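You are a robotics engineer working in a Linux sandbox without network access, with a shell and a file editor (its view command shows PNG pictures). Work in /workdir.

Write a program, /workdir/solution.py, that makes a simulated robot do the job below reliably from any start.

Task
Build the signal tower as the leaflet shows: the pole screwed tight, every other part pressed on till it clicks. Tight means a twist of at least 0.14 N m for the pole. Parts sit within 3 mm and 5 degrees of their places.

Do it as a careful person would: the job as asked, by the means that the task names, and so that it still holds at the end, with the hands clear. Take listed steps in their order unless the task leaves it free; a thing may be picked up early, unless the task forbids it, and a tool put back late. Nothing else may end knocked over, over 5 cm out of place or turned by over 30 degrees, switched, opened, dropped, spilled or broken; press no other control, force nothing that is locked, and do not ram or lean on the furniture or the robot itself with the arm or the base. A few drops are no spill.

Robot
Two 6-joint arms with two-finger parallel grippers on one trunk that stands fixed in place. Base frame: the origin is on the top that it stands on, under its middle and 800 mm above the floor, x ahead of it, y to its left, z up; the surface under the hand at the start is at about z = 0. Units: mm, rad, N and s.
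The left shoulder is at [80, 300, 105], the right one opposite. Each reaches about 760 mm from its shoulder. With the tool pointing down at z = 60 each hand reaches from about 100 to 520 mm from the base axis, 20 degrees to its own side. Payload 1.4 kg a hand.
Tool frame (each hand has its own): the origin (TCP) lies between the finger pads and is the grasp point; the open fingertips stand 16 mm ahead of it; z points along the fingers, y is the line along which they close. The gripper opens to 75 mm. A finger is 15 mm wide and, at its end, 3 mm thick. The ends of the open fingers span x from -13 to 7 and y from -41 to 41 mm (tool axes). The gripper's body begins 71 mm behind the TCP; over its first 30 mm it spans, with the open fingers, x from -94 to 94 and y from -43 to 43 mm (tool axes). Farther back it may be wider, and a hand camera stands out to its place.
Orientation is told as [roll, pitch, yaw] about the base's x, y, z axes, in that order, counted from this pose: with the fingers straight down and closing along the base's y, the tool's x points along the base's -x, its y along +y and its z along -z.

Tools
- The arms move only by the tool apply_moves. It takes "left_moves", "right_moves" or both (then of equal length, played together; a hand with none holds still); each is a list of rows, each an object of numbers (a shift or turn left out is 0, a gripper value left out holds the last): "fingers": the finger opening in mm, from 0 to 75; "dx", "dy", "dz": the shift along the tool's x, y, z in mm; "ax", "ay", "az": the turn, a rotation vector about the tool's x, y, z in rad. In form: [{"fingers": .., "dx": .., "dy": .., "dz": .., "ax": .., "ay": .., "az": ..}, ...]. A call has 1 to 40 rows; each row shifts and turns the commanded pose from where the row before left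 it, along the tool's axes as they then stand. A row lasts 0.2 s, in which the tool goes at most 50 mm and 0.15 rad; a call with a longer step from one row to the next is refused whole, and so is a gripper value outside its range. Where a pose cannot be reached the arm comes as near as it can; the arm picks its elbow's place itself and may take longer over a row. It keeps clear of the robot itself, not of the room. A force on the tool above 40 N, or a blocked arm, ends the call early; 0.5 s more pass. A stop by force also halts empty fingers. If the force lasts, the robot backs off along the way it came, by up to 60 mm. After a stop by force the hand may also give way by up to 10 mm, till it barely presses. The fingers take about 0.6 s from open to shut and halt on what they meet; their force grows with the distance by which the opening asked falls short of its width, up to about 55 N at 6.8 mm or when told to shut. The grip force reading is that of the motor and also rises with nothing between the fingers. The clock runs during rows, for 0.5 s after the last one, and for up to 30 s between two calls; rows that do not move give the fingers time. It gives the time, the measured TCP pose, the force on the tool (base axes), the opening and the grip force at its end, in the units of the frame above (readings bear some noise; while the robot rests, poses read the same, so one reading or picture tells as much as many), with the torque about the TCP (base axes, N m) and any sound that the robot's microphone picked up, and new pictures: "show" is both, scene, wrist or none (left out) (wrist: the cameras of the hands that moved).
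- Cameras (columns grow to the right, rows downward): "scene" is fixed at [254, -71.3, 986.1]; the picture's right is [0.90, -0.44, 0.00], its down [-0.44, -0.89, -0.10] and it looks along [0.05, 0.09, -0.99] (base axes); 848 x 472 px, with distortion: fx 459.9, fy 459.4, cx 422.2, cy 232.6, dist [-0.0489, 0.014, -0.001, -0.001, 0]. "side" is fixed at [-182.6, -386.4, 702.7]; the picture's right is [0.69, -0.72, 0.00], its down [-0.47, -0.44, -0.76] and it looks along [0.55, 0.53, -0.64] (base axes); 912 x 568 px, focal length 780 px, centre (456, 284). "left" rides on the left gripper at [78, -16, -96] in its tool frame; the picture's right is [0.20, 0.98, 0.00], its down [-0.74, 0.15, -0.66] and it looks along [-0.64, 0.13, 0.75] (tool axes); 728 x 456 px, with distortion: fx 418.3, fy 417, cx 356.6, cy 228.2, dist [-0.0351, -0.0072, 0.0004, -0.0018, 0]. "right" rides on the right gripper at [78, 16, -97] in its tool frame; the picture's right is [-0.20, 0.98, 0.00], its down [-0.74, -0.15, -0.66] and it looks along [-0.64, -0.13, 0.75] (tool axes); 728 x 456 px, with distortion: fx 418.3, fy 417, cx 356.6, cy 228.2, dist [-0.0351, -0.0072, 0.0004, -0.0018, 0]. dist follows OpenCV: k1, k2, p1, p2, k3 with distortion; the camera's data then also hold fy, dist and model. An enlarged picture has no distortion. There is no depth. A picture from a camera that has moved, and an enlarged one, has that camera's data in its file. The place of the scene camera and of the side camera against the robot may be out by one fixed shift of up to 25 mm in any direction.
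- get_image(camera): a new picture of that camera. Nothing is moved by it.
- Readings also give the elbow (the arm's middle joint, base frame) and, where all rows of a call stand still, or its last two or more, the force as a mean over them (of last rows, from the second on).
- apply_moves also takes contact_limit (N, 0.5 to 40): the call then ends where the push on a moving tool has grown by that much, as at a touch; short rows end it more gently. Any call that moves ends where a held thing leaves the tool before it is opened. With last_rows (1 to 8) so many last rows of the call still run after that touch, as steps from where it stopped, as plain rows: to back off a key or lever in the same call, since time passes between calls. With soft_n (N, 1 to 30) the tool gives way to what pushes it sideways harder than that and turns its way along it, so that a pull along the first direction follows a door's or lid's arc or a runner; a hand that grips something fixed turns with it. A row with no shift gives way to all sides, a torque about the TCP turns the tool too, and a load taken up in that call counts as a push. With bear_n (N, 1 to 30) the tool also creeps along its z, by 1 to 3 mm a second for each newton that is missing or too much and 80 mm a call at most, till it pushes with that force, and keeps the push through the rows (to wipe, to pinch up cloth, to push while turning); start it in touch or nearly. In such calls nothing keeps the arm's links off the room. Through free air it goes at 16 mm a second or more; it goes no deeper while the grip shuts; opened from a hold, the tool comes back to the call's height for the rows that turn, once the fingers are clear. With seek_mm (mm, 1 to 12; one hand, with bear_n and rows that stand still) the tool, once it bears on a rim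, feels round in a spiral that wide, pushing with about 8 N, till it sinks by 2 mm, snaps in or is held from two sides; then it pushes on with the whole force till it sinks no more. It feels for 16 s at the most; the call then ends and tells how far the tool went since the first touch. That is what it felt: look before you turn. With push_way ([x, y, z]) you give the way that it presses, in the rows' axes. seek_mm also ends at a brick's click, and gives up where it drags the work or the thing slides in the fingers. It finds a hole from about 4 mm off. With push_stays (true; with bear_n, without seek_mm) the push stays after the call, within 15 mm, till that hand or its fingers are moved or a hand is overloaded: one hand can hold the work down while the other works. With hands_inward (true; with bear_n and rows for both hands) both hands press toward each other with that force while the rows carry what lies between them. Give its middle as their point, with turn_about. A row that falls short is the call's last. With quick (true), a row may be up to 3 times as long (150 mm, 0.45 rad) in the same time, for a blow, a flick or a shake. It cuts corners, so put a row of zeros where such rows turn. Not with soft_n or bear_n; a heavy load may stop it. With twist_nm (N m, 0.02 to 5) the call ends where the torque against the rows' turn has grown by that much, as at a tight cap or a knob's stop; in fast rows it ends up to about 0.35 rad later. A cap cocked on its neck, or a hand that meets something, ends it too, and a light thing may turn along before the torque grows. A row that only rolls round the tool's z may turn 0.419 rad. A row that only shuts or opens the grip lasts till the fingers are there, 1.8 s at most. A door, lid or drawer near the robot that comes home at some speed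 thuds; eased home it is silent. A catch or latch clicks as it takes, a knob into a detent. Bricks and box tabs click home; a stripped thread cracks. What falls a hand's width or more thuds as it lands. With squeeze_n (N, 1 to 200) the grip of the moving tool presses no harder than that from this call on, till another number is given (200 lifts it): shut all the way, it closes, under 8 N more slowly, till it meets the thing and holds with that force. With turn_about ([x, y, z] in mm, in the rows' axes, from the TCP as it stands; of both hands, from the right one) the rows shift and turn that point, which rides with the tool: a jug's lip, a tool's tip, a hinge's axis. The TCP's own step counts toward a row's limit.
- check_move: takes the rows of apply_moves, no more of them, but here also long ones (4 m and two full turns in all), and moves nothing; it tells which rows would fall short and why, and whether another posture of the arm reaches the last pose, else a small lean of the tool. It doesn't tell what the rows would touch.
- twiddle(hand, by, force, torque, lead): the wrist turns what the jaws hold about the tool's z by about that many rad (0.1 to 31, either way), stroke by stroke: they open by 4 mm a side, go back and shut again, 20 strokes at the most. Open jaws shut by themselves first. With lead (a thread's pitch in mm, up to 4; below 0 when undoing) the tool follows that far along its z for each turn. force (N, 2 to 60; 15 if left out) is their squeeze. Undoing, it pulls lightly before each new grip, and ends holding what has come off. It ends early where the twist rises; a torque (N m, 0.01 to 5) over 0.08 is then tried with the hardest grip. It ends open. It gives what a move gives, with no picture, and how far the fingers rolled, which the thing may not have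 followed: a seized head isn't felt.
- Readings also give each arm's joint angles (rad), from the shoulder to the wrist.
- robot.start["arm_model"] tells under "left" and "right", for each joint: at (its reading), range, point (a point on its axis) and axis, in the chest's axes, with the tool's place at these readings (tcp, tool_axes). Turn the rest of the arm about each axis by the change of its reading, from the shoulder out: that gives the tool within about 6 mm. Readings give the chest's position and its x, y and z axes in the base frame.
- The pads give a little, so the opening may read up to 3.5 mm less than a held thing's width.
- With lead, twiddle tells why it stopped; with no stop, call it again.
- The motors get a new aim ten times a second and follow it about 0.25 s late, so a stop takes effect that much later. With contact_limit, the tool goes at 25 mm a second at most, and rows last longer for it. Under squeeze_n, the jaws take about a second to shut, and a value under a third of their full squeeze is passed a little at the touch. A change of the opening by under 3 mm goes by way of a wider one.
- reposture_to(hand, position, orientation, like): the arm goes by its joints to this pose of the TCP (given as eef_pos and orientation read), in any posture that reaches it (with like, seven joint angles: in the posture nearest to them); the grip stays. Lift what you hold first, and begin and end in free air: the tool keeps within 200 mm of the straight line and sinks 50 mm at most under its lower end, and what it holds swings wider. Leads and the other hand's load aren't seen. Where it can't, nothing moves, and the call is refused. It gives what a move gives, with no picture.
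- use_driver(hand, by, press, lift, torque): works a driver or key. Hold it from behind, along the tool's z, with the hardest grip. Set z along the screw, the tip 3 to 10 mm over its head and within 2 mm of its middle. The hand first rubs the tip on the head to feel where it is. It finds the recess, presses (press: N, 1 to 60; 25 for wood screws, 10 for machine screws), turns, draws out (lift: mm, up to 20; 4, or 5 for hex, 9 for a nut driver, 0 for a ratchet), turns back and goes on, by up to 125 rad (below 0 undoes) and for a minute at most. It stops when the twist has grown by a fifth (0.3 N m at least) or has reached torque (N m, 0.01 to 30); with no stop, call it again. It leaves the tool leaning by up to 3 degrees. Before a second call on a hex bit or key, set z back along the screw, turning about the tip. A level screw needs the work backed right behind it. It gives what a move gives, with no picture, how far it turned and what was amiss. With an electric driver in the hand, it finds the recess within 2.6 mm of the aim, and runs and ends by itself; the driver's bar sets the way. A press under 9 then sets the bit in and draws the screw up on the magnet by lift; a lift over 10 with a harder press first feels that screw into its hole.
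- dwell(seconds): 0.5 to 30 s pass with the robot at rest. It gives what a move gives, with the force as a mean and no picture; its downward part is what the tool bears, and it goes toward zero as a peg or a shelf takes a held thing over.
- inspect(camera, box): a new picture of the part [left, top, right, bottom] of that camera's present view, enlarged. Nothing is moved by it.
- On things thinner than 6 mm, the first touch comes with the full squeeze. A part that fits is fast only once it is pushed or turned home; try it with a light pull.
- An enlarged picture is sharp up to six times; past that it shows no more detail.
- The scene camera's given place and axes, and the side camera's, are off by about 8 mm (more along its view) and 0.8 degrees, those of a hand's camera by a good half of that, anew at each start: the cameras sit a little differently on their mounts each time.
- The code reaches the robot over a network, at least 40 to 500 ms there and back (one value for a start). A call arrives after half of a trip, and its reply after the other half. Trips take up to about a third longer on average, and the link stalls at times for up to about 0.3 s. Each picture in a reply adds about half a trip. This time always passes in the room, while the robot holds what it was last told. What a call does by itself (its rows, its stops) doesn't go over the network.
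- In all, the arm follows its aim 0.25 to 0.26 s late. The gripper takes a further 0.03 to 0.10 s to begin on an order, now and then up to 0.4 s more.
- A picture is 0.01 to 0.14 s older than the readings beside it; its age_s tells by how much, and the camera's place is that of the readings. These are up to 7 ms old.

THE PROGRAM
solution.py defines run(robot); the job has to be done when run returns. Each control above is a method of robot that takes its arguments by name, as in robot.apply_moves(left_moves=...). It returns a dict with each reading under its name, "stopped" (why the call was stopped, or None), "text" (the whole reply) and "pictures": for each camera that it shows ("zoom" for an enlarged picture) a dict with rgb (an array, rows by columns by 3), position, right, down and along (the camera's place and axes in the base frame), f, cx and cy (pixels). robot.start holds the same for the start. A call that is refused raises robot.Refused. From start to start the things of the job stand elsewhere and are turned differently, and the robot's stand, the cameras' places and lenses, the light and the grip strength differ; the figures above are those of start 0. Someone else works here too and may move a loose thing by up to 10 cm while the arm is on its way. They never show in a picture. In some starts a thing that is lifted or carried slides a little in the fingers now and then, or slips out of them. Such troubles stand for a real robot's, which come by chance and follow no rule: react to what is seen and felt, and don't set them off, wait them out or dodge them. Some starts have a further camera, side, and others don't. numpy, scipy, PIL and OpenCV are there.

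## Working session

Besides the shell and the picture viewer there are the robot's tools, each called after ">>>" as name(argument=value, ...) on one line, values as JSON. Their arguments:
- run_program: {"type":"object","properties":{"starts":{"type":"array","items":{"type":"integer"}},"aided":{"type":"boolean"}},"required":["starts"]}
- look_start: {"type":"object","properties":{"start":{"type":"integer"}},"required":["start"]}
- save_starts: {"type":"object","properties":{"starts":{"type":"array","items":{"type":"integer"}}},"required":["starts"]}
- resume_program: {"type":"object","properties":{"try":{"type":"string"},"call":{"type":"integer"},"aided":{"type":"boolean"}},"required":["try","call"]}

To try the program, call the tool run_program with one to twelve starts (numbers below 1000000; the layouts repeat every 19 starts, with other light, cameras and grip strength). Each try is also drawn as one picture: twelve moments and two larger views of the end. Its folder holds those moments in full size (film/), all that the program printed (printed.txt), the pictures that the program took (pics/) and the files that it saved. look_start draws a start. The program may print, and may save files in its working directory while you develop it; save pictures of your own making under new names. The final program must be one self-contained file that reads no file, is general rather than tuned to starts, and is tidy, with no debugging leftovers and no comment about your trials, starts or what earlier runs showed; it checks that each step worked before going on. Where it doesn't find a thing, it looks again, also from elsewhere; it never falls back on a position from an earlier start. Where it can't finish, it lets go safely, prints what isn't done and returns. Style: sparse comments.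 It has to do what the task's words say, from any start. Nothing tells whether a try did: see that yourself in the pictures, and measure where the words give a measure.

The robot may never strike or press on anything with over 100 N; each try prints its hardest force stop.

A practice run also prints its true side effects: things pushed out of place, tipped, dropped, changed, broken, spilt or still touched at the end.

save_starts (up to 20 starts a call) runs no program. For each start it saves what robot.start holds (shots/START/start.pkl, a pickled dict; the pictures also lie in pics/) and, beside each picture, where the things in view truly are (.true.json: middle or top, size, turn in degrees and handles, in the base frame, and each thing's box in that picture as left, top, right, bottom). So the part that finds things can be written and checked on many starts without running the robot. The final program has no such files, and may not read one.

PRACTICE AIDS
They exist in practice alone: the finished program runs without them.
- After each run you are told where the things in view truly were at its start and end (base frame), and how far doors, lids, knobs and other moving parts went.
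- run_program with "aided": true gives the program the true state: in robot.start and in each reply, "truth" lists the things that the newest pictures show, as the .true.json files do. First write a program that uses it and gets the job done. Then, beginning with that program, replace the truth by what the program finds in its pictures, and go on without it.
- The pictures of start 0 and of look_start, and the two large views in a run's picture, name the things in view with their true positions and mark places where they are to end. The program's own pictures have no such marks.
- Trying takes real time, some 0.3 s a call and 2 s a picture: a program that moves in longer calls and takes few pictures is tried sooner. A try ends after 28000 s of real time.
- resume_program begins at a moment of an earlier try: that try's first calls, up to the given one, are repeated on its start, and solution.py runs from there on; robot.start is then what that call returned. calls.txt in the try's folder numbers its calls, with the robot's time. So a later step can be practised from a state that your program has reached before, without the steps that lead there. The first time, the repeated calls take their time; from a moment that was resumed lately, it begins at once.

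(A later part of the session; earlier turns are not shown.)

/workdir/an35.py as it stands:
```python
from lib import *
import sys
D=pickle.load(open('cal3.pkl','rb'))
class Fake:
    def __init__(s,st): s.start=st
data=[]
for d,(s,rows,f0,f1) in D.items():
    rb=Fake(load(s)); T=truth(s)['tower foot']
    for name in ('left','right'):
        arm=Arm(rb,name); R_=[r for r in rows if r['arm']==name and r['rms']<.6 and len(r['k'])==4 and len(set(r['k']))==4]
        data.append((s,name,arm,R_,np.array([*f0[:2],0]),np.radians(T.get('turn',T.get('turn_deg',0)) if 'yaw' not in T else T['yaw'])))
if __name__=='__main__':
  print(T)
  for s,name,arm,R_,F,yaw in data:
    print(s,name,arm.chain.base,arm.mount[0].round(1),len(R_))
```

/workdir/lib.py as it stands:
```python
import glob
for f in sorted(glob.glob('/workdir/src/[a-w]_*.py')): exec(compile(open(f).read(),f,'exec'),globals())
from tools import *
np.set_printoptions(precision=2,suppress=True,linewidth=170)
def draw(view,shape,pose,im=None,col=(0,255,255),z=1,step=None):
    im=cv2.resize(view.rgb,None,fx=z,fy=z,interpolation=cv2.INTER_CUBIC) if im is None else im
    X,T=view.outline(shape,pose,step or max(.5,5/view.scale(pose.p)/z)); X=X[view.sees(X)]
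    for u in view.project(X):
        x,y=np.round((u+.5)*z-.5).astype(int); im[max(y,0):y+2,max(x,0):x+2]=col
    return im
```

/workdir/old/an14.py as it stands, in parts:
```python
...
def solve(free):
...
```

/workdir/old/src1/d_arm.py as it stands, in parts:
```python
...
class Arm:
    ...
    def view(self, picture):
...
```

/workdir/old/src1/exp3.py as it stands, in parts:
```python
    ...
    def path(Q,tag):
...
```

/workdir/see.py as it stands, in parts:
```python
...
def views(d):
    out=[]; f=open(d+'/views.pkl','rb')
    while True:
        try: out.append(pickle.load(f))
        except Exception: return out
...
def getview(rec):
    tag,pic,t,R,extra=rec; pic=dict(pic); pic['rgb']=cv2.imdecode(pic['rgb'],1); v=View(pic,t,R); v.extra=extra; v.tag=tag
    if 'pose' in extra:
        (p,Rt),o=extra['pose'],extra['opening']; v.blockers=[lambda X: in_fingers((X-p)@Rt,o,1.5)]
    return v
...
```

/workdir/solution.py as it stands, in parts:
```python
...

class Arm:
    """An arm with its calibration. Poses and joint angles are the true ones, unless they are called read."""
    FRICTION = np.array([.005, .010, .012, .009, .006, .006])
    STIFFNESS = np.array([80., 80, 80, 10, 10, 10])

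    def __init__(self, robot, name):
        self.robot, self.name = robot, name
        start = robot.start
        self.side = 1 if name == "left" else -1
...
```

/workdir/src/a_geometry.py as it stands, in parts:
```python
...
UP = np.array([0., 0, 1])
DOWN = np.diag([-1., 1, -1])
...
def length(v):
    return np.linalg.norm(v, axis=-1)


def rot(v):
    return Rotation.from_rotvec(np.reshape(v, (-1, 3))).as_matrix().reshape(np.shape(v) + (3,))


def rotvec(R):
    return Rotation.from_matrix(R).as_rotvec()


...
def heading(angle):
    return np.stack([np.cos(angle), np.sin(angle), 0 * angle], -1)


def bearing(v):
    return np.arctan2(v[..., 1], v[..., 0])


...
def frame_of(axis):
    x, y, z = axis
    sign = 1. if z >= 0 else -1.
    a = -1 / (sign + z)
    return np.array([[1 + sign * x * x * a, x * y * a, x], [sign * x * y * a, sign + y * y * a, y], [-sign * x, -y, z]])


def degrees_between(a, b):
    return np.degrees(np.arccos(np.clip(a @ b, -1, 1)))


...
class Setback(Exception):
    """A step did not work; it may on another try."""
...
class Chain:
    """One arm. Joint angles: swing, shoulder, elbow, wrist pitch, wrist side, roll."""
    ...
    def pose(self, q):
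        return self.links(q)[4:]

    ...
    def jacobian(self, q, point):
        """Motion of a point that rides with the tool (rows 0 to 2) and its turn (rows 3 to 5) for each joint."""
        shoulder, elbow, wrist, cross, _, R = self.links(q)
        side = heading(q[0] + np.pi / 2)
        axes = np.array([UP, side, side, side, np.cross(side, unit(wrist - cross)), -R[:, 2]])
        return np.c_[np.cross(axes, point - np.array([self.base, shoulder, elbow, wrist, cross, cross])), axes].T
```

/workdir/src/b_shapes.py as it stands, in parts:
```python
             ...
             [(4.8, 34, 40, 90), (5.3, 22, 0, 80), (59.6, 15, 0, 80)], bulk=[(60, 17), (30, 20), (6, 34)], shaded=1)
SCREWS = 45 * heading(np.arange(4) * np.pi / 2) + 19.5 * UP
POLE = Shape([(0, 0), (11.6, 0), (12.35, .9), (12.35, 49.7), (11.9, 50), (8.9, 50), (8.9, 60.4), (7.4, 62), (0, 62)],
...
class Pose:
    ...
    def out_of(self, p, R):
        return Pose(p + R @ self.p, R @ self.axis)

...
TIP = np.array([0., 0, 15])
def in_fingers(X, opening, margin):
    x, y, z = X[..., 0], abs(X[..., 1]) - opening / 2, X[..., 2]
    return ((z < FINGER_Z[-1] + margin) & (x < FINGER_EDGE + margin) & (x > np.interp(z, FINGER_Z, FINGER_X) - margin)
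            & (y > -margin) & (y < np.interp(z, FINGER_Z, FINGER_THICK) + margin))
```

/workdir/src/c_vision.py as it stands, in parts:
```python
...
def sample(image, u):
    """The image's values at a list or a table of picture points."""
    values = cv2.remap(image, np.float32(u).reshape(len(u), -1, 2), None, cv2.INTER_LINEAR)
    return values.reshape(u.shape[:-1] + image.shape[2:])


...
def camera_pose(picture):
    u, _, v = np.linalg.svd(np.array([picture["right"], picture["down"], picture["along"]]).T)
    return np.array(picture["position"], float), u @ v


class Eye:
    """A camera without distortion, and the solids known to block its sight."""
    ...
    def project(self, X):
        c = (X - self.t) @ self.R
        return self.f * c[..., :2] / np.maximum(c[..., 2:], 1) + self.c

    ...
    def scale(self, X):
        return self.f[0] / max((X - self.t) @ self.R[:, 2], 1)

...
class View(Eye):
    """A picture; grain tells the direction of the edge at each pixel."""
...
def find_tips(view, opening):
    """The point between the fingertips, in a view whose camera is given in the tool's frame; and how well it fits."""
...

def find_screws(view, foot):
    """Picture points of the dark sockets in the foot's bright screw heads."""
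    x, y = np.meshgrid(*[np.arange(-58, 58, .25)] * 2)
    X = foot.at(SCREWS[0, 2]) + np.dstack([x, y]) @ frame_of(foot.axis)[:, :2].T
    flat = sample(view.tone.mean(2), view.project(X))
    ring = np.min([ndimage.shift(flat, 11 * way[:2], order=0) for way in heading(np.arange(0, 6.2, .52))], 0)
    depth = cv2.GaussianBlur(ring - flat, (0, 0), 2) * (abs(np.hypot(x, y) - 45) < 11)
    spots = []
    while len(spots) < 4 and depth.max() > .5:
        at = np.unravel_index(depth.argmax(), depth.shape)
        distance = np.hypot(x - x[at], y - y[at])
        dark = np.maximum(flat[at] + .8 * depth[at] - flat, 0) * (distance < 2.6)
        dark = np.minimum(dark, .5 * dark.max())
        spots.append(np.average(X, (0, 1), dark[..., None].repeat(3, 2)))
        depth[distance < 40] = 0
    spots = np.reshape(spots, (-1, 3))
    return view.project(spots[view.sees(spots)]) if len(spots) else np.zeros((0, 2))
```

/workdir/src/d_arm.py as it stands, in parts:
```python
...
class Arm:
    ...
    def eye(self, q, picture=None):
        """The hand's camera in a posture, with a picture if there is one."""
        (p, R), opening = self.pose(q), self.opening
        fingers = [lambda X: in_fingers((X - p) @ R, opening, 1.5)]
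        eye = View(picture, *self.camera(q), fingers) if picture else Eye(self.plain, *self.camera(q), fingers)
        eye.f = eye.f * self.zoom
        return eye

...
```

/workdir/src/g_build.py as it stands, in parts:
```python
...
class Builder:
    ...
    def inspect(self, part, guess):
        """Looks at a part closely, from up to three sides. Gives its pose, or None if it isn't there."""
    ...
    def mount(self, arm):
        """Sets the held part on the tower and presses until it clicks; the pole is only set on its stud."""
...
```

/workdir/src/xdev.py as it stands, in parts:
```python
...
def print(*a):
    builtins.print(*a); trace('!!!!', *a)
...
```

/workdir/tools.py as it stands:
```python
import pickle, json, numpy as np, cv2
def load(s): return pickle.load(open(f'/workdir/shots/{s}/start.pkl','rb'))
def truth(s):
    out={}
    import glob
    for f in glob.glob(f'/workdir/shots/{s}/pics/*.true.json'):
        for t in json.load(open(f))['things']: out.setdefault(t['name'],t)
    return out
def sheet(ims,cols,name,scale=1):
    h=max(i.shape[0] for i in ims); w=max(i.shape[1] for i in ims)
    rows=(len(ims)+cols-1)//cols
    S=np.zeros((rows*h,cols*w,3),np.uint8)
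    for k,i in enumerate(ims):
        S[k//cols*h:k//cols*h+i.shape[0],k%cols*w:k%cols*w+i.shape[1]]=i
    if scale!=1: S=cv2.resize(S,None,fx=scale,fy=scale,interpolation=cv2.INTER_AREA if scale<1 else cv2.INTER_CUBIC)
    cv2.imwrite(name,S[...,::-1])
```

```bash
cd /workdir; export OMP_NUM_THREADS=1 OPENBLAS_NUM_THREADS=1; cat > an42.py <<'E'
from an40 import *
np.set_printoptions(precision=1,suppress=True,linewidth=200)
sd=np.r_[.012,.01,.01,.03,.036,.033,3,3,6.6,[.0047]*3,.003,[.001]*3,.3,.3,.001,.005]
sh=np.r_[-1.28,1.47,0,0,.0005,.0054,-.0139,.012]
for bl in B:
    F=bl['feats']; y=bl['y']-np.hstack([F['geom'],F['grav']])@sh
    X=np.hstack([bl['J'],F['base'],F['noise']]); s=np.r_[sd,7,7,3,[.0035]*F['noise'].shape[1]]
    A=(X*s).T@(X*s)/.067**2+np.eye(len(s)); z=s*np.linalg.solve(A,(X*s).T@y/.067**2); u=s*np.sqrt(np.diag(np.linalg.inv(A)))
    print(bl['s'],bl['name'][0],bl['n'],'off',z[:6]*1000,'base',z[20:23],'mount',z[6:9],z[9:12]*1000)
print('+-',u[:6]*1000,u[20:23],u[6:9],u[9:12]*1000)
E
python an42.py; python - <<'E'
import sys; sys.path.insert(0,'/workdir')
from tools import *
import numpy as np
for s in range(0,6):
    st=load(s); print(s,st['chest position'],[np.round(st['arm_model'][n]['point'][:2],1).tolist() for n in ('left','right')])
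E
```

```text
0 l 7 off [ 14.4   0.2  -5.2   6.2 -28.2  22.9] base [-0.3 -0.7 -0.8] mount [ 3.6  0.5 -2.7] [ 1.   0.8 -1.4]
0 r 7 off [  7.5   1.4  -1.7   4.2 -19.6  15.1] base [ 1.5 -0.1  1.1] mount [ 0.1 -2.1  8.2] [-0.4  1.5  0.8]
1 l 7 off [  8.8  -3.8   1.   -1.4 -18.7  19.1] base [-1.8  3.7  0.3] mount [-2.  -2.4 -9.5] [-9.1 -1.4 -0.9]
1 r 7 off [  4.5  -1.5   2.    2.7 -28.6  -4.5] base [0.3 1.  0.4] mount [ 3.1 -1.   5.2] [-4.6  0.5 -0.7]
10 l 5 off [-11.4 -10.6  -0.6  21.7  50.3 -24.7] base [ 5.6 -4.7 -3.4] mount [ 0.  -0.7  9.8] [ 7.7 -2.7 -1.7]
10 r 7 off [ -2.2  -4.6   3.3   0.7 -18.6  -9.8] base [-0.3  0.9  0.2] mount [ 5.   1.3 -4.3] [-8.2  4.6  2.3]
2 l 7 off [-6.   1.5 -2.5 22.   0.7 41.5] base [4.9 4.1 0.7] mount [-3.   0.6  7. ] [1.8 3.2 2.8]
2 r 6 off [ -2.2  -3.6  -0.   14.1 -27.8 -29.3] base [-0.5  2.1  0.4] mount [-3.   0.2 -3.5] [-3.4  0.5  2.5]
3 l 7 off [  0.3   1.3   4.1 -10.9 -15.   12.3] base [-2.9  2.3  0.8] mount [-3.9 -1.2 -6.5] [4.1 0.9 2.1]
3 r 7 off [ -0.6  -1.6   6.1  -8.2 -32.9   7.9] base [-3.7  3.   0.1] mount [-6.6  0.7 -1.8] [-7.3  0.2  2.7]
4 l 6 off [  6.8  -3.7  -5.8  16.3 -14.8  -3.6] base [ 4.7  1.2 -2.9] mount [ 1.9 -1.9  0.2] [-2.3 -2.2 -2.5]
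4 r 6 off [  2.1   4.   -1.1 -23.3 -17.6 -20.5] base [-6.  -0.4  1.8] mount [ 1.   0.5 -1.9] [-7.1 -1.1 -0.8]
5 l 5 off [-13.9  -0.5  -2.4   4.7  71.7 -78.9] base [-0.8 -5.3  1.5] mount [-0.1 -1.2 -6.4] [-6.5  1.7  3.7]
5 r 5 off [  0.5   3.   -5.1   4.2 -10.1 -52.7] base [-1.  -1.9 -2.1] mount [  4.   -3.9 -12.1] [-4.   4.   3.1]
6 l 7 off [-10.7  -3.1  -5.5 -50.1  29.2 -26.3] base [-13.1  -0.8  -2.1] mount [ 2.2  1.4 -3. ] [-2.   3.8  3.1]
6 r 6 off [  0.6   4.1   5.6  30.4 -62.3 -21.5] base [ 2.7  2.7 -0.4] mount [ 1.9 -5.  -7.1] [-2.8  1.8  1.3]
7 l 4 off [-10.6  -1.2  -6.7  -6.   42.1  40.8] base [-2.7 -2.2 -0.7] mount [-0.6  1.8 -6.9] [-3.9  4.2  2.8]
7 r 7 off [-8.6  2.8 -6.2 29.5  6.  15.7] base [ 2.4 -0.6 -1.7] mount [ 4.7 -0.8 -2.7] [-3.1 -4.2 -6. ]
8 l 4 off [ -7.8   1.8   1.3  41.7  69.4 -48.7] base [ 7.5 -5.1 -0.7] mount [ 2.3 -1.1  3.5] [ 0.6 -0.4  0.1]
8 r 5 off [-9.4 -1.5  0.2 30.5 45.8 48.2] base [ 8.5 -3.   0.1] mount [ 2.4  3.7 -6.8] [-5.7  1.3 -1.1]
9 l 4 off [-11.7  -8.1  -2.1 -83.1  35.1 -28.4] base [-20.8  -1.2  -1.6] mount [ 0.6 -0.5 -7.7] [2.8 5.6 5.5]
9 r 6 off [-16.3   2.5   4.4 -16.1  30.6  22.1] base [-5.2 -0.6  0.1] mount [ 0.1 -4.7  6.7] [-6.6 -0.4 -1. ]
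+- [5.1 3.1 7.2 7.4 2.1 5.5] [1.7 1.5 1.9] [0.7 0.8 1.3] [1.7 3.3 3.6]
0 [-0.0, -0.0, 105.2] [[[60.0, 300.0, -40.9], [80.0, 299.8, 0.0]], [[60.0, -300.0, -40.9], [80.0, -299.8, 0.0]]]
1 [0.0, -0.0, 104.9] [[[60.0, 300.0, -40.9], [80.0, 299.8, 0.0]], [[60.0, -300.0, -40.9], [80.0, -299.8, 0.0]]]
2 [0.1, 0.1, 104.9] [[[60.0, 300.0, -40.9], [80.0, 299.8, 0.0]], [[60.0, -300.0, -40.9], [80.0, -299.8, 0.0]]]
3 [-0.2, 0.2, 105.0] [[[60.0, 300.0, -40.9], [80.0, 299.8, 0.0]], [[60.0, -300.0, -40.9], [80.0, -299.8, 0.0]]]
4 [0.1, 0.1, 105.0] [[[60.0, 300.0, -40.9], [80.0, 299.8, 0.0]], [[60.0, -300.0, -40.9], [80.0, -299.8, 0.0]]]
5 [-0.1, -0.1, 105.0] [[[60.0, 300.0, -40.9], [80.0, 299.8, 0.0]], [[60.0, -300.0, -40.9], [80.0, -299.8, 0.0]]]
```

```bash
cd /workdir; export OMP_NUM_THREADS=1 OPENBLAS_NUM_THREADS=1; cat > an43.py <<'E'
from an35 import *
from scipy.optimize import minimize
np.set_printoptions(precision=4,suppress=True,linewidth=170)
B=pickle.load(open('blocks.pkl','rb'))
for bl,(s,name,arm,R_,F,yaw) in zip(B,data):
    q0=arm.read; bl['J0']=arm.chain.jacobian(q0,arm.chain.pose(q0)[0])[:3]
    q=np.array([r['read'] for r in R_]); Jp=np.array([arm.chain.jacobian(k,arm.chain.pose(k)[0])[:3] for k in q])
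    Jb=bl['feats']['base'].reshape(len(q),-1,3); bl['pos']=(Jb@Jp).reshape(-1,6); bl['arm']=arm; bl['q']=q
    Rs=arm.chain.pose(q)[1]; bl['feats']['tool']=(Jb@Rs).reshape(-1,3)
def nll(th,mode,own,shared,show=False):
    e=np.exp(th); sd=np.r_[e[0:6],e[6],e[6],e[7],[e[8]]*3,e[9],[.001]*3,.3,.3,.001,.005]; tot=0; A=0; b=0
    for bl in B:
        J=bl['J'].copy(); k=11
        for f,n in own:
            k+=n
        J[:,:6]-=mode(bl,th[k:])
        C=(J*sd**2)@J.T+e[10]**2*np.eye(len(bl['y'])); k=11
        for f,n in own:
            X=bl['feats'][f]; w=np.resize(e[k:k+n],X.shape[1]); k+=n; C=C+(X*w**2)@X.T
        L=np.linalg.cholesky(C); y=np.linalg.solve(L,bl['y']); tot+=.5*y@y+np.log(np.diag(L)).sum()
        X=np.linalg.solve(L,np.hstack([bl['feats'][f] for f in shared])); A=A+X.T@X; b=b+X.T@y
    A=A+1e-3*np.eye(len(A)); z=np.linalg.solve(A,b)
    if show: print('   shared',z,'\n     +-',np.sqrt(np.diag(np.linalg.inv(A)))); print('   sd',e[:k],'free',th[k:])
    return tot-.5*b@z
def run(tag,mode,x0,own,shared,show=True):
    th=np.r_[np.log(np.r_[[.01]*3,[.03]*3,3,6,.005,.004,.07,np.concatenate([[1. if f in('base','tool') else .003]*n for f,n in own]+[[]])]),x0]
    o=minimize(nll,th,args=(mode,own,shared),method='L-BFGS-B',options=dict(maxiter=40)); print(tag,own,shared,round(o.fun,1),flush=True)
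    if show: nll(o.x,mode,own,shared,True)
if __name__=='__main__':
    own=[('noise',1),('base',1)]; sh=['geom','grav']
    run('H1',lambda bl,x:x[0]*bl['feats']['base']@bl['J0'],[1.],own,sh)
    run('H2',lambda bl,x:x[0]*bl['pos'],[1.],own,sh)
    run('H12',lambda bl,x:x[0]*bl['feats']['base']@bl['J0']+x[1]*bl['pos'],[.5,.5],own,sh)
    run('H1 each',lambda bl,x:bl['feats']['base']@bl['J0']*x,[1.]*6,own,sh)
    run('H1 tool',lambda bl,x:x[0]*bl['feats']['base']@bl['J0'],[1.],own+[('tool',1)],sh)
E
time python an43.py
```

```text
H1 [('noise', 1), ('base', 1)] ['geom', 'grav'] -300.5
   shared [-1.328   1.2453  0.     -0.0001  0.0012  0.0053 -0.0137  0.0123] 
     +- [ 0.0804  0.5075 31.6228  0.0001  0.0003  0.0012  0.0014  0.0084]
   sd [0.0097 0.003  0.0068 0.0291 0.0361 0.0326 2.5997 6.488  0.0048 0.0036 0.0657 0.0036 1.3763] free [0.8022]
H2 [('noise', 1), ('base', 1)] ['geom', 'grav'] -255.0
   shared [-1.3121  1.4474  0.     -0.0001  0.0007  0.0055 -0.0137  0.0119] 
     +- [ 0.0802  0.9617 31.6228  0.0001  0.0004  0.0012  0.0014  0.0084]
   sd [0.0093 0.0001 0.0007 0.0289 0.0364 0.0336 2.7307 6.6028 0.0048 0.0035 0.0665 0.0035 3.8292] free [0.1235]
H12 [('noise', 1), ('base', 1)] ['geom', 'grav'] -306.4
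   shared [-1.3405  1.1261  0.     -0.0001  0.0013  0.0054 -0.0135  0.0122] 
     +- [ 0.0791  0.5205 31.6228  0.0001  0.0003  0.0012  0.0014  0.0083]
   sd [0.0088 0.0029 0.0081 0.0301 0.0363 0.0331 2.6305 6.4779 0.0048 0.0031 0.0663 0.0035 1.4574] free [0.7396 0.0903]
H1 each [('noise', 1), ('base', 1)] ['geom', 'grav'] -313.7
   shared [-1.3268  0.5603  0.     -0.0001  0.0018  0.005  -0.0135  0.0109] 
     +- [ 0.077   0.4574 31.6228  0.0001  0.0003  0.0012  0.0014  0.0083]
   sd [0.0084 0.0027 0.0095 0.0296 0.0362 0.0331 2.562  6.5975 0.0047 0.0036 0.0667 0.0035 0.6618] free [0.1376 1.8451 0.5499 0.9801 0.3986 0.4678]
H1 tool [('noise', 1), ('base', 1), ('tool', 1)] ['geom', 'grav'] -300.5
   shared [-1.3253  1.253   0.     -0.0001  0.0012  0.0053 -0.0137  0.0123] 
     +- [ 0.08    0.5059 31.6228  0.0001  0.0003  0.0012  0.0014  0.0084]
   sd [0.0097 0.0029 0.0067 0.0293 0.0363 0.0326 2.5923 6.449  0.0048 0.0035 0.0659 0.0035 1.3736 0.1589] free [0.8062]
real	0m52.638s
user	0m48.234s
sys	0m0.176s
```

```bash
cd /workdir; export OMP_NUM_THREADS=1 OPENBLAS_NUM_THREADS=1; cp -r src old/src_019; python - <<'E'
import re
def sub(f,a,b,n=1):
    s=open(f).read(); assert s.count(a)>=1,(f,a); open(f,'w').write(s.replace(a,b) if n==0 else s.replace(a,b,n))
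sub('src/b_shapes.py',"SCREWS = 45 * heading(np.arange(4) * np.pi / 2) + 19.5 * UP","SCREWS = 43.7 * heading(np.arange(4) * np.pi / 2) + 20.9 * UP")
s=open('src/c_vision.py').read(); i=s.index('def find_screws')
s=s[:i]+'''def find_screws(view, foot):
    """The foot's middle and axes in the camera's frame, by the dark sockets of its screws; None unless all four show."""
    x, y = np.meshgrid(*[np.arange(-58, 58, .25)] * 2)
    u = view.project(foot.at(SCREWS[0, 2]) + np.dstack([x, y]) @ frame_of(foot.axis)[:, :2].T)
    flat = sample(view.tone.mean(2), u)
    ring = np.min([ndimage.shift(flat, 11 * way[:2], order=0) for way in heading(np.arange(0, 6.2, .52))], 0)
    depth = cv2.GaussianBlur(ring - flat, (0, 0), 2) * (abs(np.hypot(x, y) - SCREWS[0, 0]) < 11)
    spots = {}
    for _ in SCREWS:
        at = np.unravel_index(depth.argmax(), depth.shape)
        if depth[at] < .5:
            return None
        distance = np.hypot(x - x[at], y - y[at])
        dark = np.maximum(flat[at] + .8 * depth[at] - flat, 0) * (distance < 2.6)
        spots[np.arctan2(y[at], x[at])] = np.average(u.reshape(-1, 2), 0, np.minimum(dark, .5 * dark.max()).ravel())
        depth[distance < 40] = 0
    rays = (np.array([spots[angle] for angle in sorted(spots)]) - view.c) / view.f
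    _, turn, p = cv2.solvePnP(SCREWS, rays, np.eye(3), None)
    p, R = p.ravel(), rot(turn.ravel())
    X = p + SCREWS @ R.T
    return (p, R) if abs(X[:, :2] - rays * X[:, 2:]).max() < .2 else None
'''
open('src/c_vision.py','w').write(s)
E
cat > an44.py <<'E'
from see import *
D=pickle.load(open('cal2.pkl','rb')); bad=[]
for d,(s,rows,f0,f1) in D.items():
    V=views(d); txt=[]
    for r in rows:
        v=getview(V[r['n']]); P=r['seen'].out_of(v.t,v.R); r['screws']=o=find_screws(v,P)
        txt.append('-' if o is None else f"{degrees_between(o[1][:,2],r['seen'].axis):.1f}")
        if o is None: bad.append(v.rgb)
    print(s,*txt)
pickle.dump(D,open('cal4.pkl','wb'))
sheet(bad[:16],4,'v/see.png',.5)
E
python an44.py
```

```text
0 0.1 0.3 0.4 0.5 0.1 0.1 0.2 0.0 0.0 0.1 0.3 0.1 0.2 0.1
1 0.4 0.5 0.6 0.4 0.2 0.5 4.7 0.2 3.9 0.4 0.1 0.3 0.2 0.2
10 0.1 0.1 0.4 0.2 0.1 0.2 0.0 0.2 0.5 0.4 0.1 0.1 0.8 0.2
2 0.1 0.8 0.4 0.1 0.2 0.3 0.1 0.5 0.0 0.8 0.1 0.1 0.2 0.2
3 0.3 0.2 0.3 0.5 0.7 1.6 0.5 0.1 0.3 0.6 0.7 0.3 0.1 0.2
4 0.3 1.6 0.4 0.4 0.6 - 0.2 0.3 0.3 0.3 4.3 0.3 0.3 -
5 0.6 1.0 0.9 - 0.6 4.1 0.3 0.7 4.1 5.6 - 0.5 0.4
6 0.3 0.2 0.9 0.5 0.4 2.1 4.3 0.6 0.7 4.2 0.5 0.6 0.7 -
7 0.3 - - 0.2 0.6 0.8 0.6 0.2 0.4 0.3 0.6 0.3 0.3 0.2
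8 0.2 0.5 0.1 - - 1.0 0.6 0.3 0.4 0.1 0.2 0.6 0.6 0.5
9 0.3 0.3 0.2 - 0.8 0.3 5.3 0.3 3.7 0.6 0.1 0.2 0.3 0.2
```

View /workdir/v/see.png

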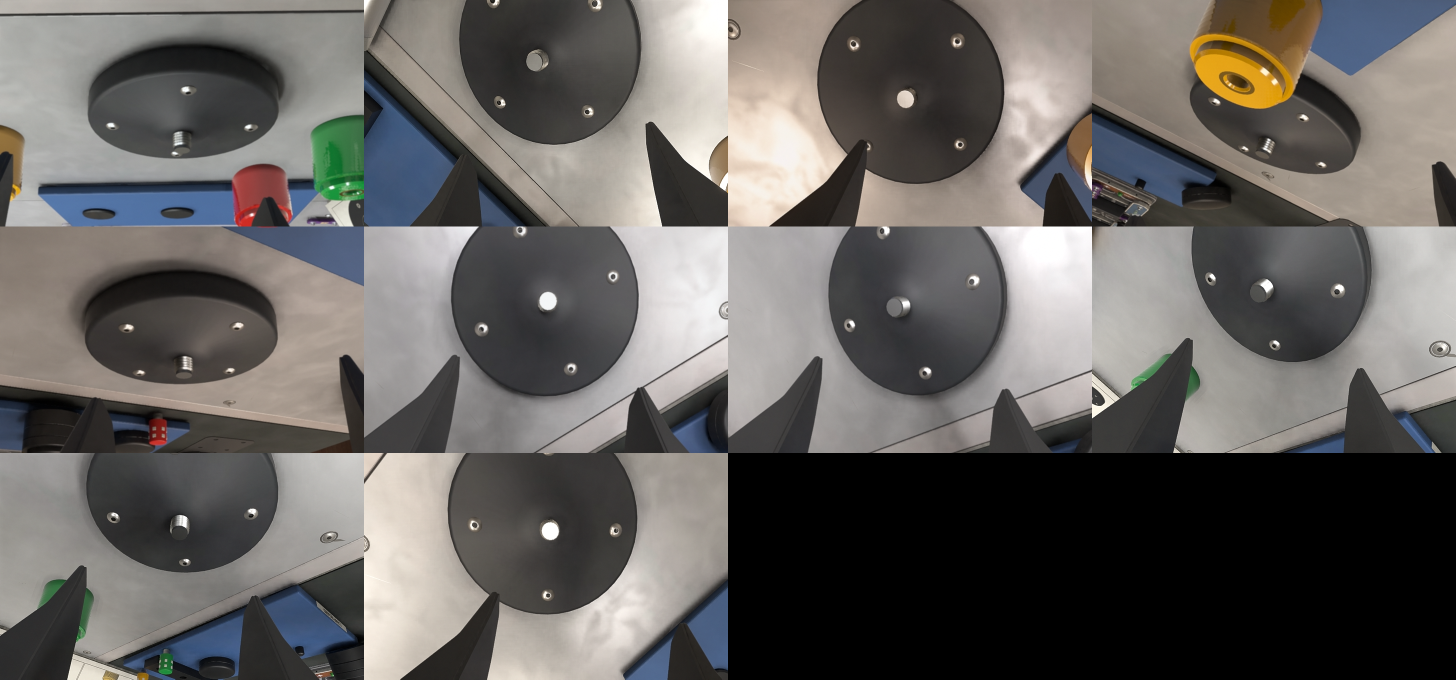

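```bash
cd /workdir; export OMP_NUM_THREADS=1 OPENBLAS_NUM_THREADS=1; cat > ed.py <<'E'
def sub(f,a,b,n=1):
    f='/workdir/src/'+f if '/' not in f else f
    s=open(f).read(); assert s.count(a)>=1,(f,a); assert n!=1 or s.count(a)==1,('many',f,a); open(f,'w').write(s.replace(a,b))
def between(f,a,b,new):
    f='/workdir/src/'+f if '/' not in f else f
    s=open(f).read(); i=s.index(a); j=len(s) if b is None else s.index(b,i+1); open(f,'w').write(s[:i]+new+s[j:])
E
cat > src/d_arm.py <<'E'


# ---------------------------------------------------------------- arms

class Arm:
    """An arm with its calibration. Poses and joint angles are the true ones, unless they are called read."""
    FRICTION = np.array([.005, .010, .012, .009, .006, .006])
    STIFFNESS = np.array([80., 80, 80, 10, 10, 10])

    def __init__(self, robot, name):
        self.robot, self.name = robot, name
        start = robot.start
        self.side = 1 if name == "left" else -1
        points = np.array(start["arm_model"][name]["point"]) + start["chest position"]
        self.nominal = Chain(np.array([*points[0, :2], points[1, 2]]))
        self.take(start)
        self.aim, self.grip, self.held = self.read.copy(), 75., None
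        self.plain = start["pictures"][name]
        p, R = self.nominal.pose(self.read)
        t, C = camera_pose(self.plain)
        self.mount = (t - p) @ R, R.T @ C
        self.lever = self.nominal.jacobian(self.read, p)[:3]
        self.adjust(np.zeros(len(ARM_SPREAD)))

    def adjust(self, errors):
        """Takes on a calibration. The readings tend to be true at the start pose, so the base moves against the offsets."""
        self.offsets, shift, self.mount_error, stretch = np.split(errors, [6, 9, 15])
        self.chain = Chain(self.nominal.base + shift - .8 * self.lever @ self.offsets)
        self.zoom = 1 + stretch[0]

    def take(self, reply):
        R = Rotation.from_euler("xyz", reply[self.name + "_orientation"]).as_matrix() @ DOWN
        self.read = self.nominal.joints(np.array(reply[self.name + "_eef_pos"]), R)
        self.opening = reply[self.name + "_opening"]
        self.reply = reply

    @property
    def q(self):
        return self.read + self.offsets

    def pose(self, q=None):
        return self.chain.pose(self.q if q is None else q)

    def joints(self, p, R):
        return self.chain.joints(p, R)

    def room(self, q):
        """The distance to the nearest joint limit; negative where q can't be had."""
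        both = np.stack([q, q - self.offsets])
        return np.nan_to_num(np.minimum(both - Chain.LOW, Chain.HIGH - both).min((0, -1)), nan=-1)

    def grips(self, shape):
        return -5 < self.opening - 2 * shape.radius < 2.5

    def camera(self, q):
        p, R = self.pose(q)
        C = R @ self.mount[1]
        return p + R @ self.mount[0] + C @ self.mount_error[:3], C @ rot(self.mount_error[3:])

    def eye(self, q, picture=None):
        """The hand's camera in a posture, with a picture if there is one."""
        (p, R), opening = self.pose(q), self.opening
        fingers = [lambda X: in_fingers((X - p) @ R, opening, 1.5)]
        eye = View(picture, *self.camera(q), fingers) if picture else Eye(self.plain, *self.camera(q), fingers)
        eye.f = eye.f * self.zoom
        return eye

    def look(self, at=None, half=None):
        """A picture of the hand's camera; with at, enlarged to about half mm around that point."""
        if at is None:
            return self.eye(self.q, self.robot.get_image(camera=self.name)["pictures"][self.name])
        eye = self.eye(self.q)
        reach = eye.size * np.clip(half * eye.scale(at) / eye.size[1], .09, .49)
        u = np.clip(eye.project(at), reach, eye.size - reach)
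        box = np.r_[u - reach, u + reach].round().tolist()
        return self.eye(self.q, self.robot.inspect(camera=self.name, box=box)["pictures"]["zoom"])

    def between(self, a, b, step):
        """Postures from a (left out) to b, no more than a row apart."""
        p, R = self.nominal.pose(np.linspace(a, b, 9))
        rows = max(length(np.diff(p, axis=0)).max() / step, length(rotvec(R[:-1].transpose(0, 2, 1) @ R[1:])).max() / .135)
        return list(np.linspace(a, b, int(8 * rows) + 2)[1:])

    def play(self, stations, fingers=None, step=40., **options):
        """Moves through postures, with one row for each that is near."""
        self.grip = self.grip if fingers is None else fingers
        if np.isnan(stations).any():
            raise Setback("a pose is out of reach")
        path = [self.aim]
        for q in [*stations, stations[-1]]:
            path += self.between(path[-1], np.clip(q - self.offsets, Chain.LOW + .004, Chain.HIGH - .004), step)
        for first in range(1, len(path), 40):
            aims = np.array(path[first - 1:first + 40])
            p, R = self.nominal.pose(aims)
            steps = np.c_[np.einsum("nij,ni->nj", R[:-1], np.diff(p, axis=0)), rotvec(R[:-1].transpose(0, 2, 1) @ R[1:])]
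            rows = [dict(zip(("dx", "dy", "dz", "ax", "ay", "az"), row.tolist())) for row in steps]
            rows[0]["fingers"] = float(self.grip)
            self.take(self.robot.apply_moves(**{self.name + "_moves": rows}, **options))
            self.aim = aims[-1]
            if self.reply["stopped"] or "out of reach" in self.reply["text"]:
                self.aim = self.read.copy()
                raise Setback(self.reply["stopped"] or "a pose is out of reach")

    def fingers(self, opening, **options):
        self.play([self.aim + self.offsets] * 3, opening, **options)

    def synchronise(self):
        """Rows are relative, and stops lose count of them: this tells the arm its aim outright."""
        p, R = self.nominal.pose(self.aim)
        self.take(self.robot.reposture_to(hand=self.name, position=p.tolist(), like=list(self.reply[self.name + "_joint angles"]),
                                          orientation=Rotation.from_matrix(R @ DOWN).as_euler("xyz").tolist()))

    def line(self, p, R, step=6.):
        """Postures along the straight way to a pose."""
        p0, R0 = self.pose()
        s = np.linspace(0, 1, int(length(p - p0) / step) + 2)[1:, None]
        return self.joints(p0 + s * (p - p0), R0 @ rot(s * rotvec(R0.T @ R)))

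    def glide(self, p, R, within=np.inf, step=6.):
        """A short, exact move: each joint is led by as much as friction holds it back. Gives the miss."""
        for _ in range(4):
            way = self.line(p, R, step)
            self.play(way + self.FRICTION * np.tanh((way - self.q) / .002))
            miss = length(p - self.pose()[0])
            if miss < within:
                break
        return miss

    def loaded(self, q, point, force):
        """The aim with which the soft joints, held in posture q, push with a force at a point."""
        return q + force @ self.chain.jacobian(q, point)[:3] / 1000 / self.STIFFNESS


def calibrate(arms, sightings, tips):
    """Adjusts the arms so that all sightings agree on the foot. Gives the foot's place, and the worst miss.

    sightings holds (arm, read joints, the foot's middle and axes in the camera's frame), tips each arm's fingertips in it.
    """
    def feet():
        return [(t + C @ (p * [1, 1, arm.zoom]), C @ R) for arm, read, p, R in sightings for t, C in [arm.camera(read + arm.offsets)]]

    def misses(x):
        out = [x[3:]]
        for arm, tip, errors in zip(arms, tips, x[3:].reshape(len(arms), -1)):
            arm.adjust(errors * ARM_SPREAD)
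            t, C = arm.mount
            out.append((t + C @ (arm.mount_error[:3] + rot(arm.mount_error[3:]) @ (tip * [1, 1, arm.zoom])) - TIP) / .6)
        for p, R in feet():
            out += [(p - [*x[:2], 0]) / 1.2, np.r_[R[:2, 2], np.sin(4 * (bearing(R[:, 0]) - x[2])) / 4] / .005]
        return np.concatenate(out)

    p, R = feet()[0]
    x = least_squares(misses, np.r_[p[:2], bearing(R[:, 0]), np.zeros(len(ARM_SPREAD) * len(arms))], loss="soft_l1", f_scale=2).x
    misses(x)
    foot = np.r_[x[:2], 0]
    return foot, max(length(p - foot) for p, _ in feet())
E
python - <<'E'
from ed import *
sub('d_arm.py','''class Arm:''','''# How far an arm may differ from its data: joint offsets, base shift, the camera's shift and turn, and its focal length.
ARM_SPREAD = np.array([.01, .005, .008, .035, .04, .035, 1.5, 1.5, 1.5, 3, 3, 7, .005, .005, .005, .004])


class Arm:''')
E
cat > an45.py <<'E'
from see import *
import time
D=pickle.load(open('cal4.pkl','rb'))
class Fake:
    def __init__(s,st): s.start=st
for d,(s,rows,f0,f1) in D.items():
    rb=Fake(load(s)); arms=[Arm(rb,'left'),Arm(rb,'right')]; A={a.name:a for a in arms}; V=views(d)
    tips=[]
    for a in arms:
        found=[]
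        for r in rows:
            if r['arm']==a.name:
                v=getview(V[r['n']-1]); found.append(find_tips(View(dict(rgb=v.rgb,f=v.f[0],fy=v.f[1],cx=v.c[0],cy=v.c[1]),*a.mount),75.))
        tip=np.median([t for t,_ in sorted(found,key=lambda f:-f[1])[:3]],0); tips.append((tip-a.mount[0])@a.mount[1])
    S=[(A[r['arm']],r['read'],*r['screws']) for r in rows if r['screws']]
    t=time.time(); foot,worst=calibrate(arms,S,tips)
    E=np.array([t_+C@(p*[1,1,a.zoom])-foot for a,read,p,R in S for t_,C in [a.camera(read+a.offsets)]])
    tipe=[a.mount[0]+a.mount[1]@(a.mount_error[:3]+rot(a.mount_error[3:])@(tip*[1,1,a.zoom]))-TIP for a,tip in zip(arms,tips)]
    print(s,len(S),'foot err',(foot-[*f0[:2],0])[:2],'worst',round(worst,1),'rms',np.sqrt((E**2).mean(0)),'tips',*np.round(tipe,1),round(time.time()-t,1))
    for a in arms: print('     ',(a.offsets*1000).round(),a.mount_error[:3].round(1),(a.mount_error[3:]*1000).round(),round(a.zoom,3))
E
python an45.py
```

```text
0 14 foot err [1.01 0.66] worst 2.5 rms [0.89 0.85 0.94] tips [0.1 0.9 0.6] [0.3 0.1 0.3] 2.0
      [ 20.  -2.   1.  10. -36.  12.] [ 2.3  0.9 -3.3] [-1.  5. -0.] 1.002
      [ -2.   3.   1.   8. -11.  22.] [ 0.5 -1.6  6.8] [-2.  0. -1.] 1.001
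1 14 foot err [ 3.15 -0.91] worst 2.6 rms [0.99 1.01 1.08] tips [-0.3 -1.3  0. ] [0.2 0.2 0.1] 2.5
      [ 19.  -6.  -1.  10. -27.   6.] [ -1.5  -1.6 -10.8] [-10.  -4.   2.] 1.002
      [ -9.  -4.   3.  10. -24.   2.] [ 3.4 -0.3  5.2] [-4.  2. -1.] 1.0
10 14 foot err [1.25 1.12] worst 2.2 rms [0.57 0.77 0.74] tips [ 0.5 -0.5  0.3] [0.2 0.1 0.2] 3.8
      [  4.  -4.   1.  23.  42. -32.] [0.7 0.  9.8] [ 9. -3.  0.] 1.0
      [ -6.  -2.   3.   6. -10.   1.] [ 5.1  2.2 -5.2] [-7.  4.  1.] 1.0
2 14 foot err [1.02 0.49] worst 2.3 rms [0.73 0.73 0.81] tips [-0.1  0.7  0.2] [0.3 0.3 0.7] 2.4
      [ 7.  0.  3. 26. -6. 32.] [-3.3  1.   5.8] [1. 5. 2.] 1.002
      [ -2.  -2.   7.  10. -22. -26.] [-3.   1.7 -6.4] [-2. -0.  0.] 1.001
3 14 foot err [4.93 0.44] worst 3.1 rms [0.94 1.1  1.26] tips [ 0.1 -0.1  0.2] [-0.1  0.   0.1] 2.4
      [ 19.  -1.   2.   0. -24.  -6.] [-4.5 -0.9 -6.6] [ 5. -1.  3.] 1.001
      [-13.  -3.   7.  -1. -26.  18.] [-5.9  0.8 -2. ] [-6.  0.  1.] 1.001
4 12 foot err [ 0.71 -0.09] worst 2.3 rms [1.03 0.74 0.99] tips [ 0.9 -0.6  0.1] [ 0.2 -0.2  0.2] 3.0
      [ 28.  -9.  -2.  24. -20. -14.] [ 2.  -0.8  2.6] [ 1. -3. -1.] 0.998
      [ -3.   3.   1. -16.  -5.  -9.] [ 1.5  1.6 -2.6] [-6. -2. -2.] 0.999
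5 11 foot err [ 3.18 -0.47] worst 6.1 rms [2.04 1.87 0.88] tips [ 0.1 -0.7 -0.1] [ 1.5  2.7 -1.3] 2.5
      [ -2.  -4.  -4.  15.  68. -84.] [ 0.7 -0.  -6.8] [-7. -1.  4.] 0.999
      [ -9.   1.  -6.  19.  -0. -36.] [ 2.4 -4.8  4.4] [-2.  9.  0.] 0.961
6 13 foot err [6.16 1.13] worst 3.1 rms [0.95 1.01 1.24] tips [ 0.4 -0.7  0.1] [-0.1  0.6 -0. ] 2.7
      [  8.  -2.   4. -54.  21. -40.] [ 3.1  1.  -2.9] [-2.  1.  5.] 1.0
      [-10.  -3.  -1.  48. -54. -10.] [ 1.8 -4.7 -7.1] [-2.  2. -3.] 0.999
7 12 foot err [2.33 0.72] worst 2.2 rms [0.82 0.79 0.8 ] tips [0.6 0.2 0.2] [ 0.1 -0.2  0.3] 1.6
      [ 7. -4. -2. -1. 37. 25.] [-1.5  2.6 -7.2] [-3.  5.  3.] 0.999
      [-10.  -1.   0.  33.  11.  22.] [ 4.6 -0.1 -2.7] [-3. -3. -5.] 1.0
8 12 foot err [ 0.95 -0.79] worst 2.6 rms [1.06 0.87 0.61] tips [-0.3 -0.2  0.1] [ 0.2 -0.   0.2] 3.2
      [  1.  -4.  -0.  60.  58. -64.] [ 1.9 -0.   1.8] [0. 5. 7.] 1.001
      [-17.  -3.  -3.  41.  46.  50.] [ 2.7  5.1 -7.6] [-5.  2. -1.] 1.001
9 13 foot err [6.78 0.78] worst 3.7 rms [0.87 0.97 1.23] tips [-0.2 -0.1  0.2] [0.  0.7 0.3] 2.9
      [  4. -10.  -0. -76.  29. -38.] [ 1.5 -2.5 -5.7] [-0.  3.  5.] 1.002
      [-35.   2.   5.  -9.  40.  38.] [ 0.2 -4.3  6.7] [-5.  2. -3.] 1.002
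```

```bash
cd /workdir; export OMP_NUM_THREADS=1 OPENBLAS_NUM_THREADS=1; python - <<'E'
from ed import *
sub('d_arm.py',''', loss="soft_l1", f_scale=2).x''',''').x''')
E
cat > an45.py <<'E'
from see import *
import time,os
D=pickle.load(open('cal4.pkl','rb'))
class Fake:
    def __init__(s,st): s.start=st
TP=pickle.load(open('tips.pkl','rb')) if os.path.exists('tips.pkl') else {}
def go(gain,lagk,show=False):
  FE=[];RM=[];TL=[]
  for d,(s,rows,f0,f1) in D.items():
    rb=Fake(load(s)); arms=[Arm(rb,'left'),Arm(rb,'right')]; A={a.name:a for a in arms}
    if d not in TP:
      tips=[]; V=views(d)
      for a in arms:
        found=[]
        for r in rows:
            if r['arm']==a.name:
                v=getview(V[r['n']-1]); found.append(find_tips(View(dict(rgb=v.rgb,f=v.f[0],fy=v.f[1],cx=v.c[0],cy=v.c[1]),*a.mount),75.))
        print(s,a.name,*[f'{(t-TIP).round(1)}{k:.2f}' for t,k in found]) if s in(5,6) else 0
        tip=np.median([t for t,_ in sorted(found,key=lambda f:-f[1])[:3]],0); tips.append((tip-a.mount[0])@a.mount[1])
      TP[d]=tips
    tips=TP[d]
    S=[(A[r['arm']],r['read']*(1+gain)+lagk*np.tanh(r['lag']/3),*r['screws']) for r in rows if r['screws']]
    t=time.time(); foot,worst=calibrate(arms,S,tips)
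    E=np.array([t_+C@(p*[1,1,a.zoom])-foot for a,read,p,R in S for t_,C in [a.camera(read+a.offsets)]])
    TL+=[(C@R)[:2,2] for a,read,p,R in S for t_,C in [a.camera(read+a.offsets)]]
    tipe=[a.mount[0]+a.mount[1]@(a.mount_error[:3]+rot(a.mount_error[3:])@(tip*[1,1,a.zoom]))-TIP for a,tip in zip(arms,tips)]
    FE.append((foot-[*f0[:2],0])[:2]); RM.append((E**2).mean(0))
    if show: print(s,len(S),'foot err',FE[-1],'worst',round(worst,1),'rms',np.sqrt((E**2).mean(0)),'tips',*np.round(tipe,1),round(time.time()-t,1))
  print(gain*1000,lagk*1000,'foot mean',np.mean(FE,0),'sd',np.std(FE,0),'rms',np.sqrt(np.median(RM,0)),'tilt',np.degrees(np.std(TL,0)))
z=np.zeros(6)
go(z,z,True); pickle.dump(TP,open('tips.pkl','wb'))
go(np.r_[.0031,0,0,-.0066,.0074,0],z)
go(np.r_[.0031,0,0,-.0066,.0074,0],np.r_[-.0028,-.001,0,0,0,0])
go(np.r_[0,0,0,0,.0074,0],z)
go(np.r_[0,0,0,0,.012,0],z)
E
python an45.py
```

```text
0 14 foot err [0.91 0.56] worst 2.6 rms [0.88 0.89 0.99] tips [0.1 0.8 0.6] [0.3 0.1 0.2] 1.1
1 14 foot err [ 3.02 -0.93] worst 2.7 rms [0.99 1.05 1.11] tips [-0.3 -1.2  0.1] [0.3 0.2 0.1] 1.1
10 14 foot err [1.27 1.12] worst 2.2 rms [0.59 0.77 0.78] tips [ 0.6 -0.5  0.3] [0.1 0.1 0.1] 0.9
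2 14 foot err [1.06 0.44] worst 2.2 rms [0.72 0.73 0.81] tips [-0.   0.7  0.2] [0.3 0.3 0.6] 1.1
3 14 foot err [5.03 0.43] worst 3.5 rms [0.99 1.2  1.43] tips [ 0.3 -0.1  0.3] [-0.1  0.1  0.2] 1.0
4 12 foot err [ 0.75 -0.11] worst 2.3 rms [1.05 0.79 0.99] tips [ 0.9 -0.6  0.2] [ 0.2 -0.2  0.3] 0.7
5 left [-3.8 -0.5  5.7]0.98 [-3.8 -0.5  5.7]0.98 [-3.7 -0.5  5.6]0.97 [-3.4 -0.5  5.8]0.93 [-3.7 -0.5  5.6]0.98 [-3.8 -0.5  5.7]0.93
5 right [-3.2 -2.5 -1.7]0.58 [-1.5 -1.5 -3.7]0.60 [-1.4 -1.4 -3.9]0.60 [-5.7 -4.1  1.5]0.50 [-1.2 -1.3 -3.7]0.57 [-3.1 -2.4 -2. ]0.58 [-4.3 -3.3 -0.2]0.55
5 11 foot err [3.08 0.27] worst 6.5 rms [2.05 2.22 1.2 ] tips [ 0.1 -0.6 -0.2] [ 2.4  2.4 -1.8] 0.6
6 left [-1.4 -3.8  3.1]0.87 [-1.2 -3.7  3.2]0.92 [-1.4 -3.8  3.1]0.75 [-1.1 -3.7  3.1]0.92 [-1.6 -3.7  3.1]0.85 [-1.2 -3.7  3.1]0.93 [-1.4 -3.8  3.1]0.90
6 right [-7.7 -2.9  2.5]0.92 [-7.7 -2.9  2.4]0.85 [-7.6 -2.9  2.5]0.92 [-7.5 -2.9  2.3]0.85 [-7.6 -2.9  2.4]0.97 [-7.7 -2.9  2.3]0.85 [-3.5 -3.8 -3.2]0.52
6 13 foot err [6.11 0.96] worst 3.1 rms [0.96 1.02 1.25] tips [ 0.4 -0.7  0.1] [-0.1  0.6 -0.1] 1.2
7 12 foot err [2.39 0.77] worst 2.3 rms [0.86 0.82 0.86] tips [0.6 0.2 0.2] [ 0.1 -0.2  0.3] 0.8
8 12 foot err [ 0.85 -0.92] worst 2.8 rms [1.11 0.91 0.69] tips [-0.3 -0.3  0.1] [ 0.3 -0.   0.2] 1.0
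9 13 foot err [6.32 0.71] worst 3.9 rms [0.91 1.06 1.35] tips [-0.2 -0.1  0.2] [0.1 0.7 0.4] 0.9
[0. 0. 0. 0. 0. 0.] [0. 0. 0. 0. 0. 0.] foot mean [2.8 0.3] sd [2.04 0.66] rms [0.96 0.91 0.99] tilt [0.29 0.24]
[ 3.1  0.   0.  -6.6  7.4  0. ] [0. 0. 0. 0. 0. 0.] foot mean [4.06 0.56] sd [2.08 0.65] rms [0.81 0.94 1.12] tilt [0.25 0.24]
[ 3.1  0.   0.  -6.6  7.4  0. ] [-2.8 -1.   0.   0.   0.   0. ] foot mean [3.9  0.67] sd [2.08 0.62] rms [0.79 0.82 1.11] tilt [0.26 0.24]
[0.  0.  0.  0.  7.4 0. ] [0. 0. 0. 0. 0. 0.] foot mean [2.76 0.32] sd [2.   0.61] rms [0.98 0.88 0.8 ] tilt [0.26 0.26]
[ 0.  0.  0.  0. 12.  0.] [0. 0. 0. 0. 0. 0.] foot mean [2.73 0.33] sd [1.98 0.59] rms [1.12 0.86 1.  ] tilt [0.27 0.3 ]
```

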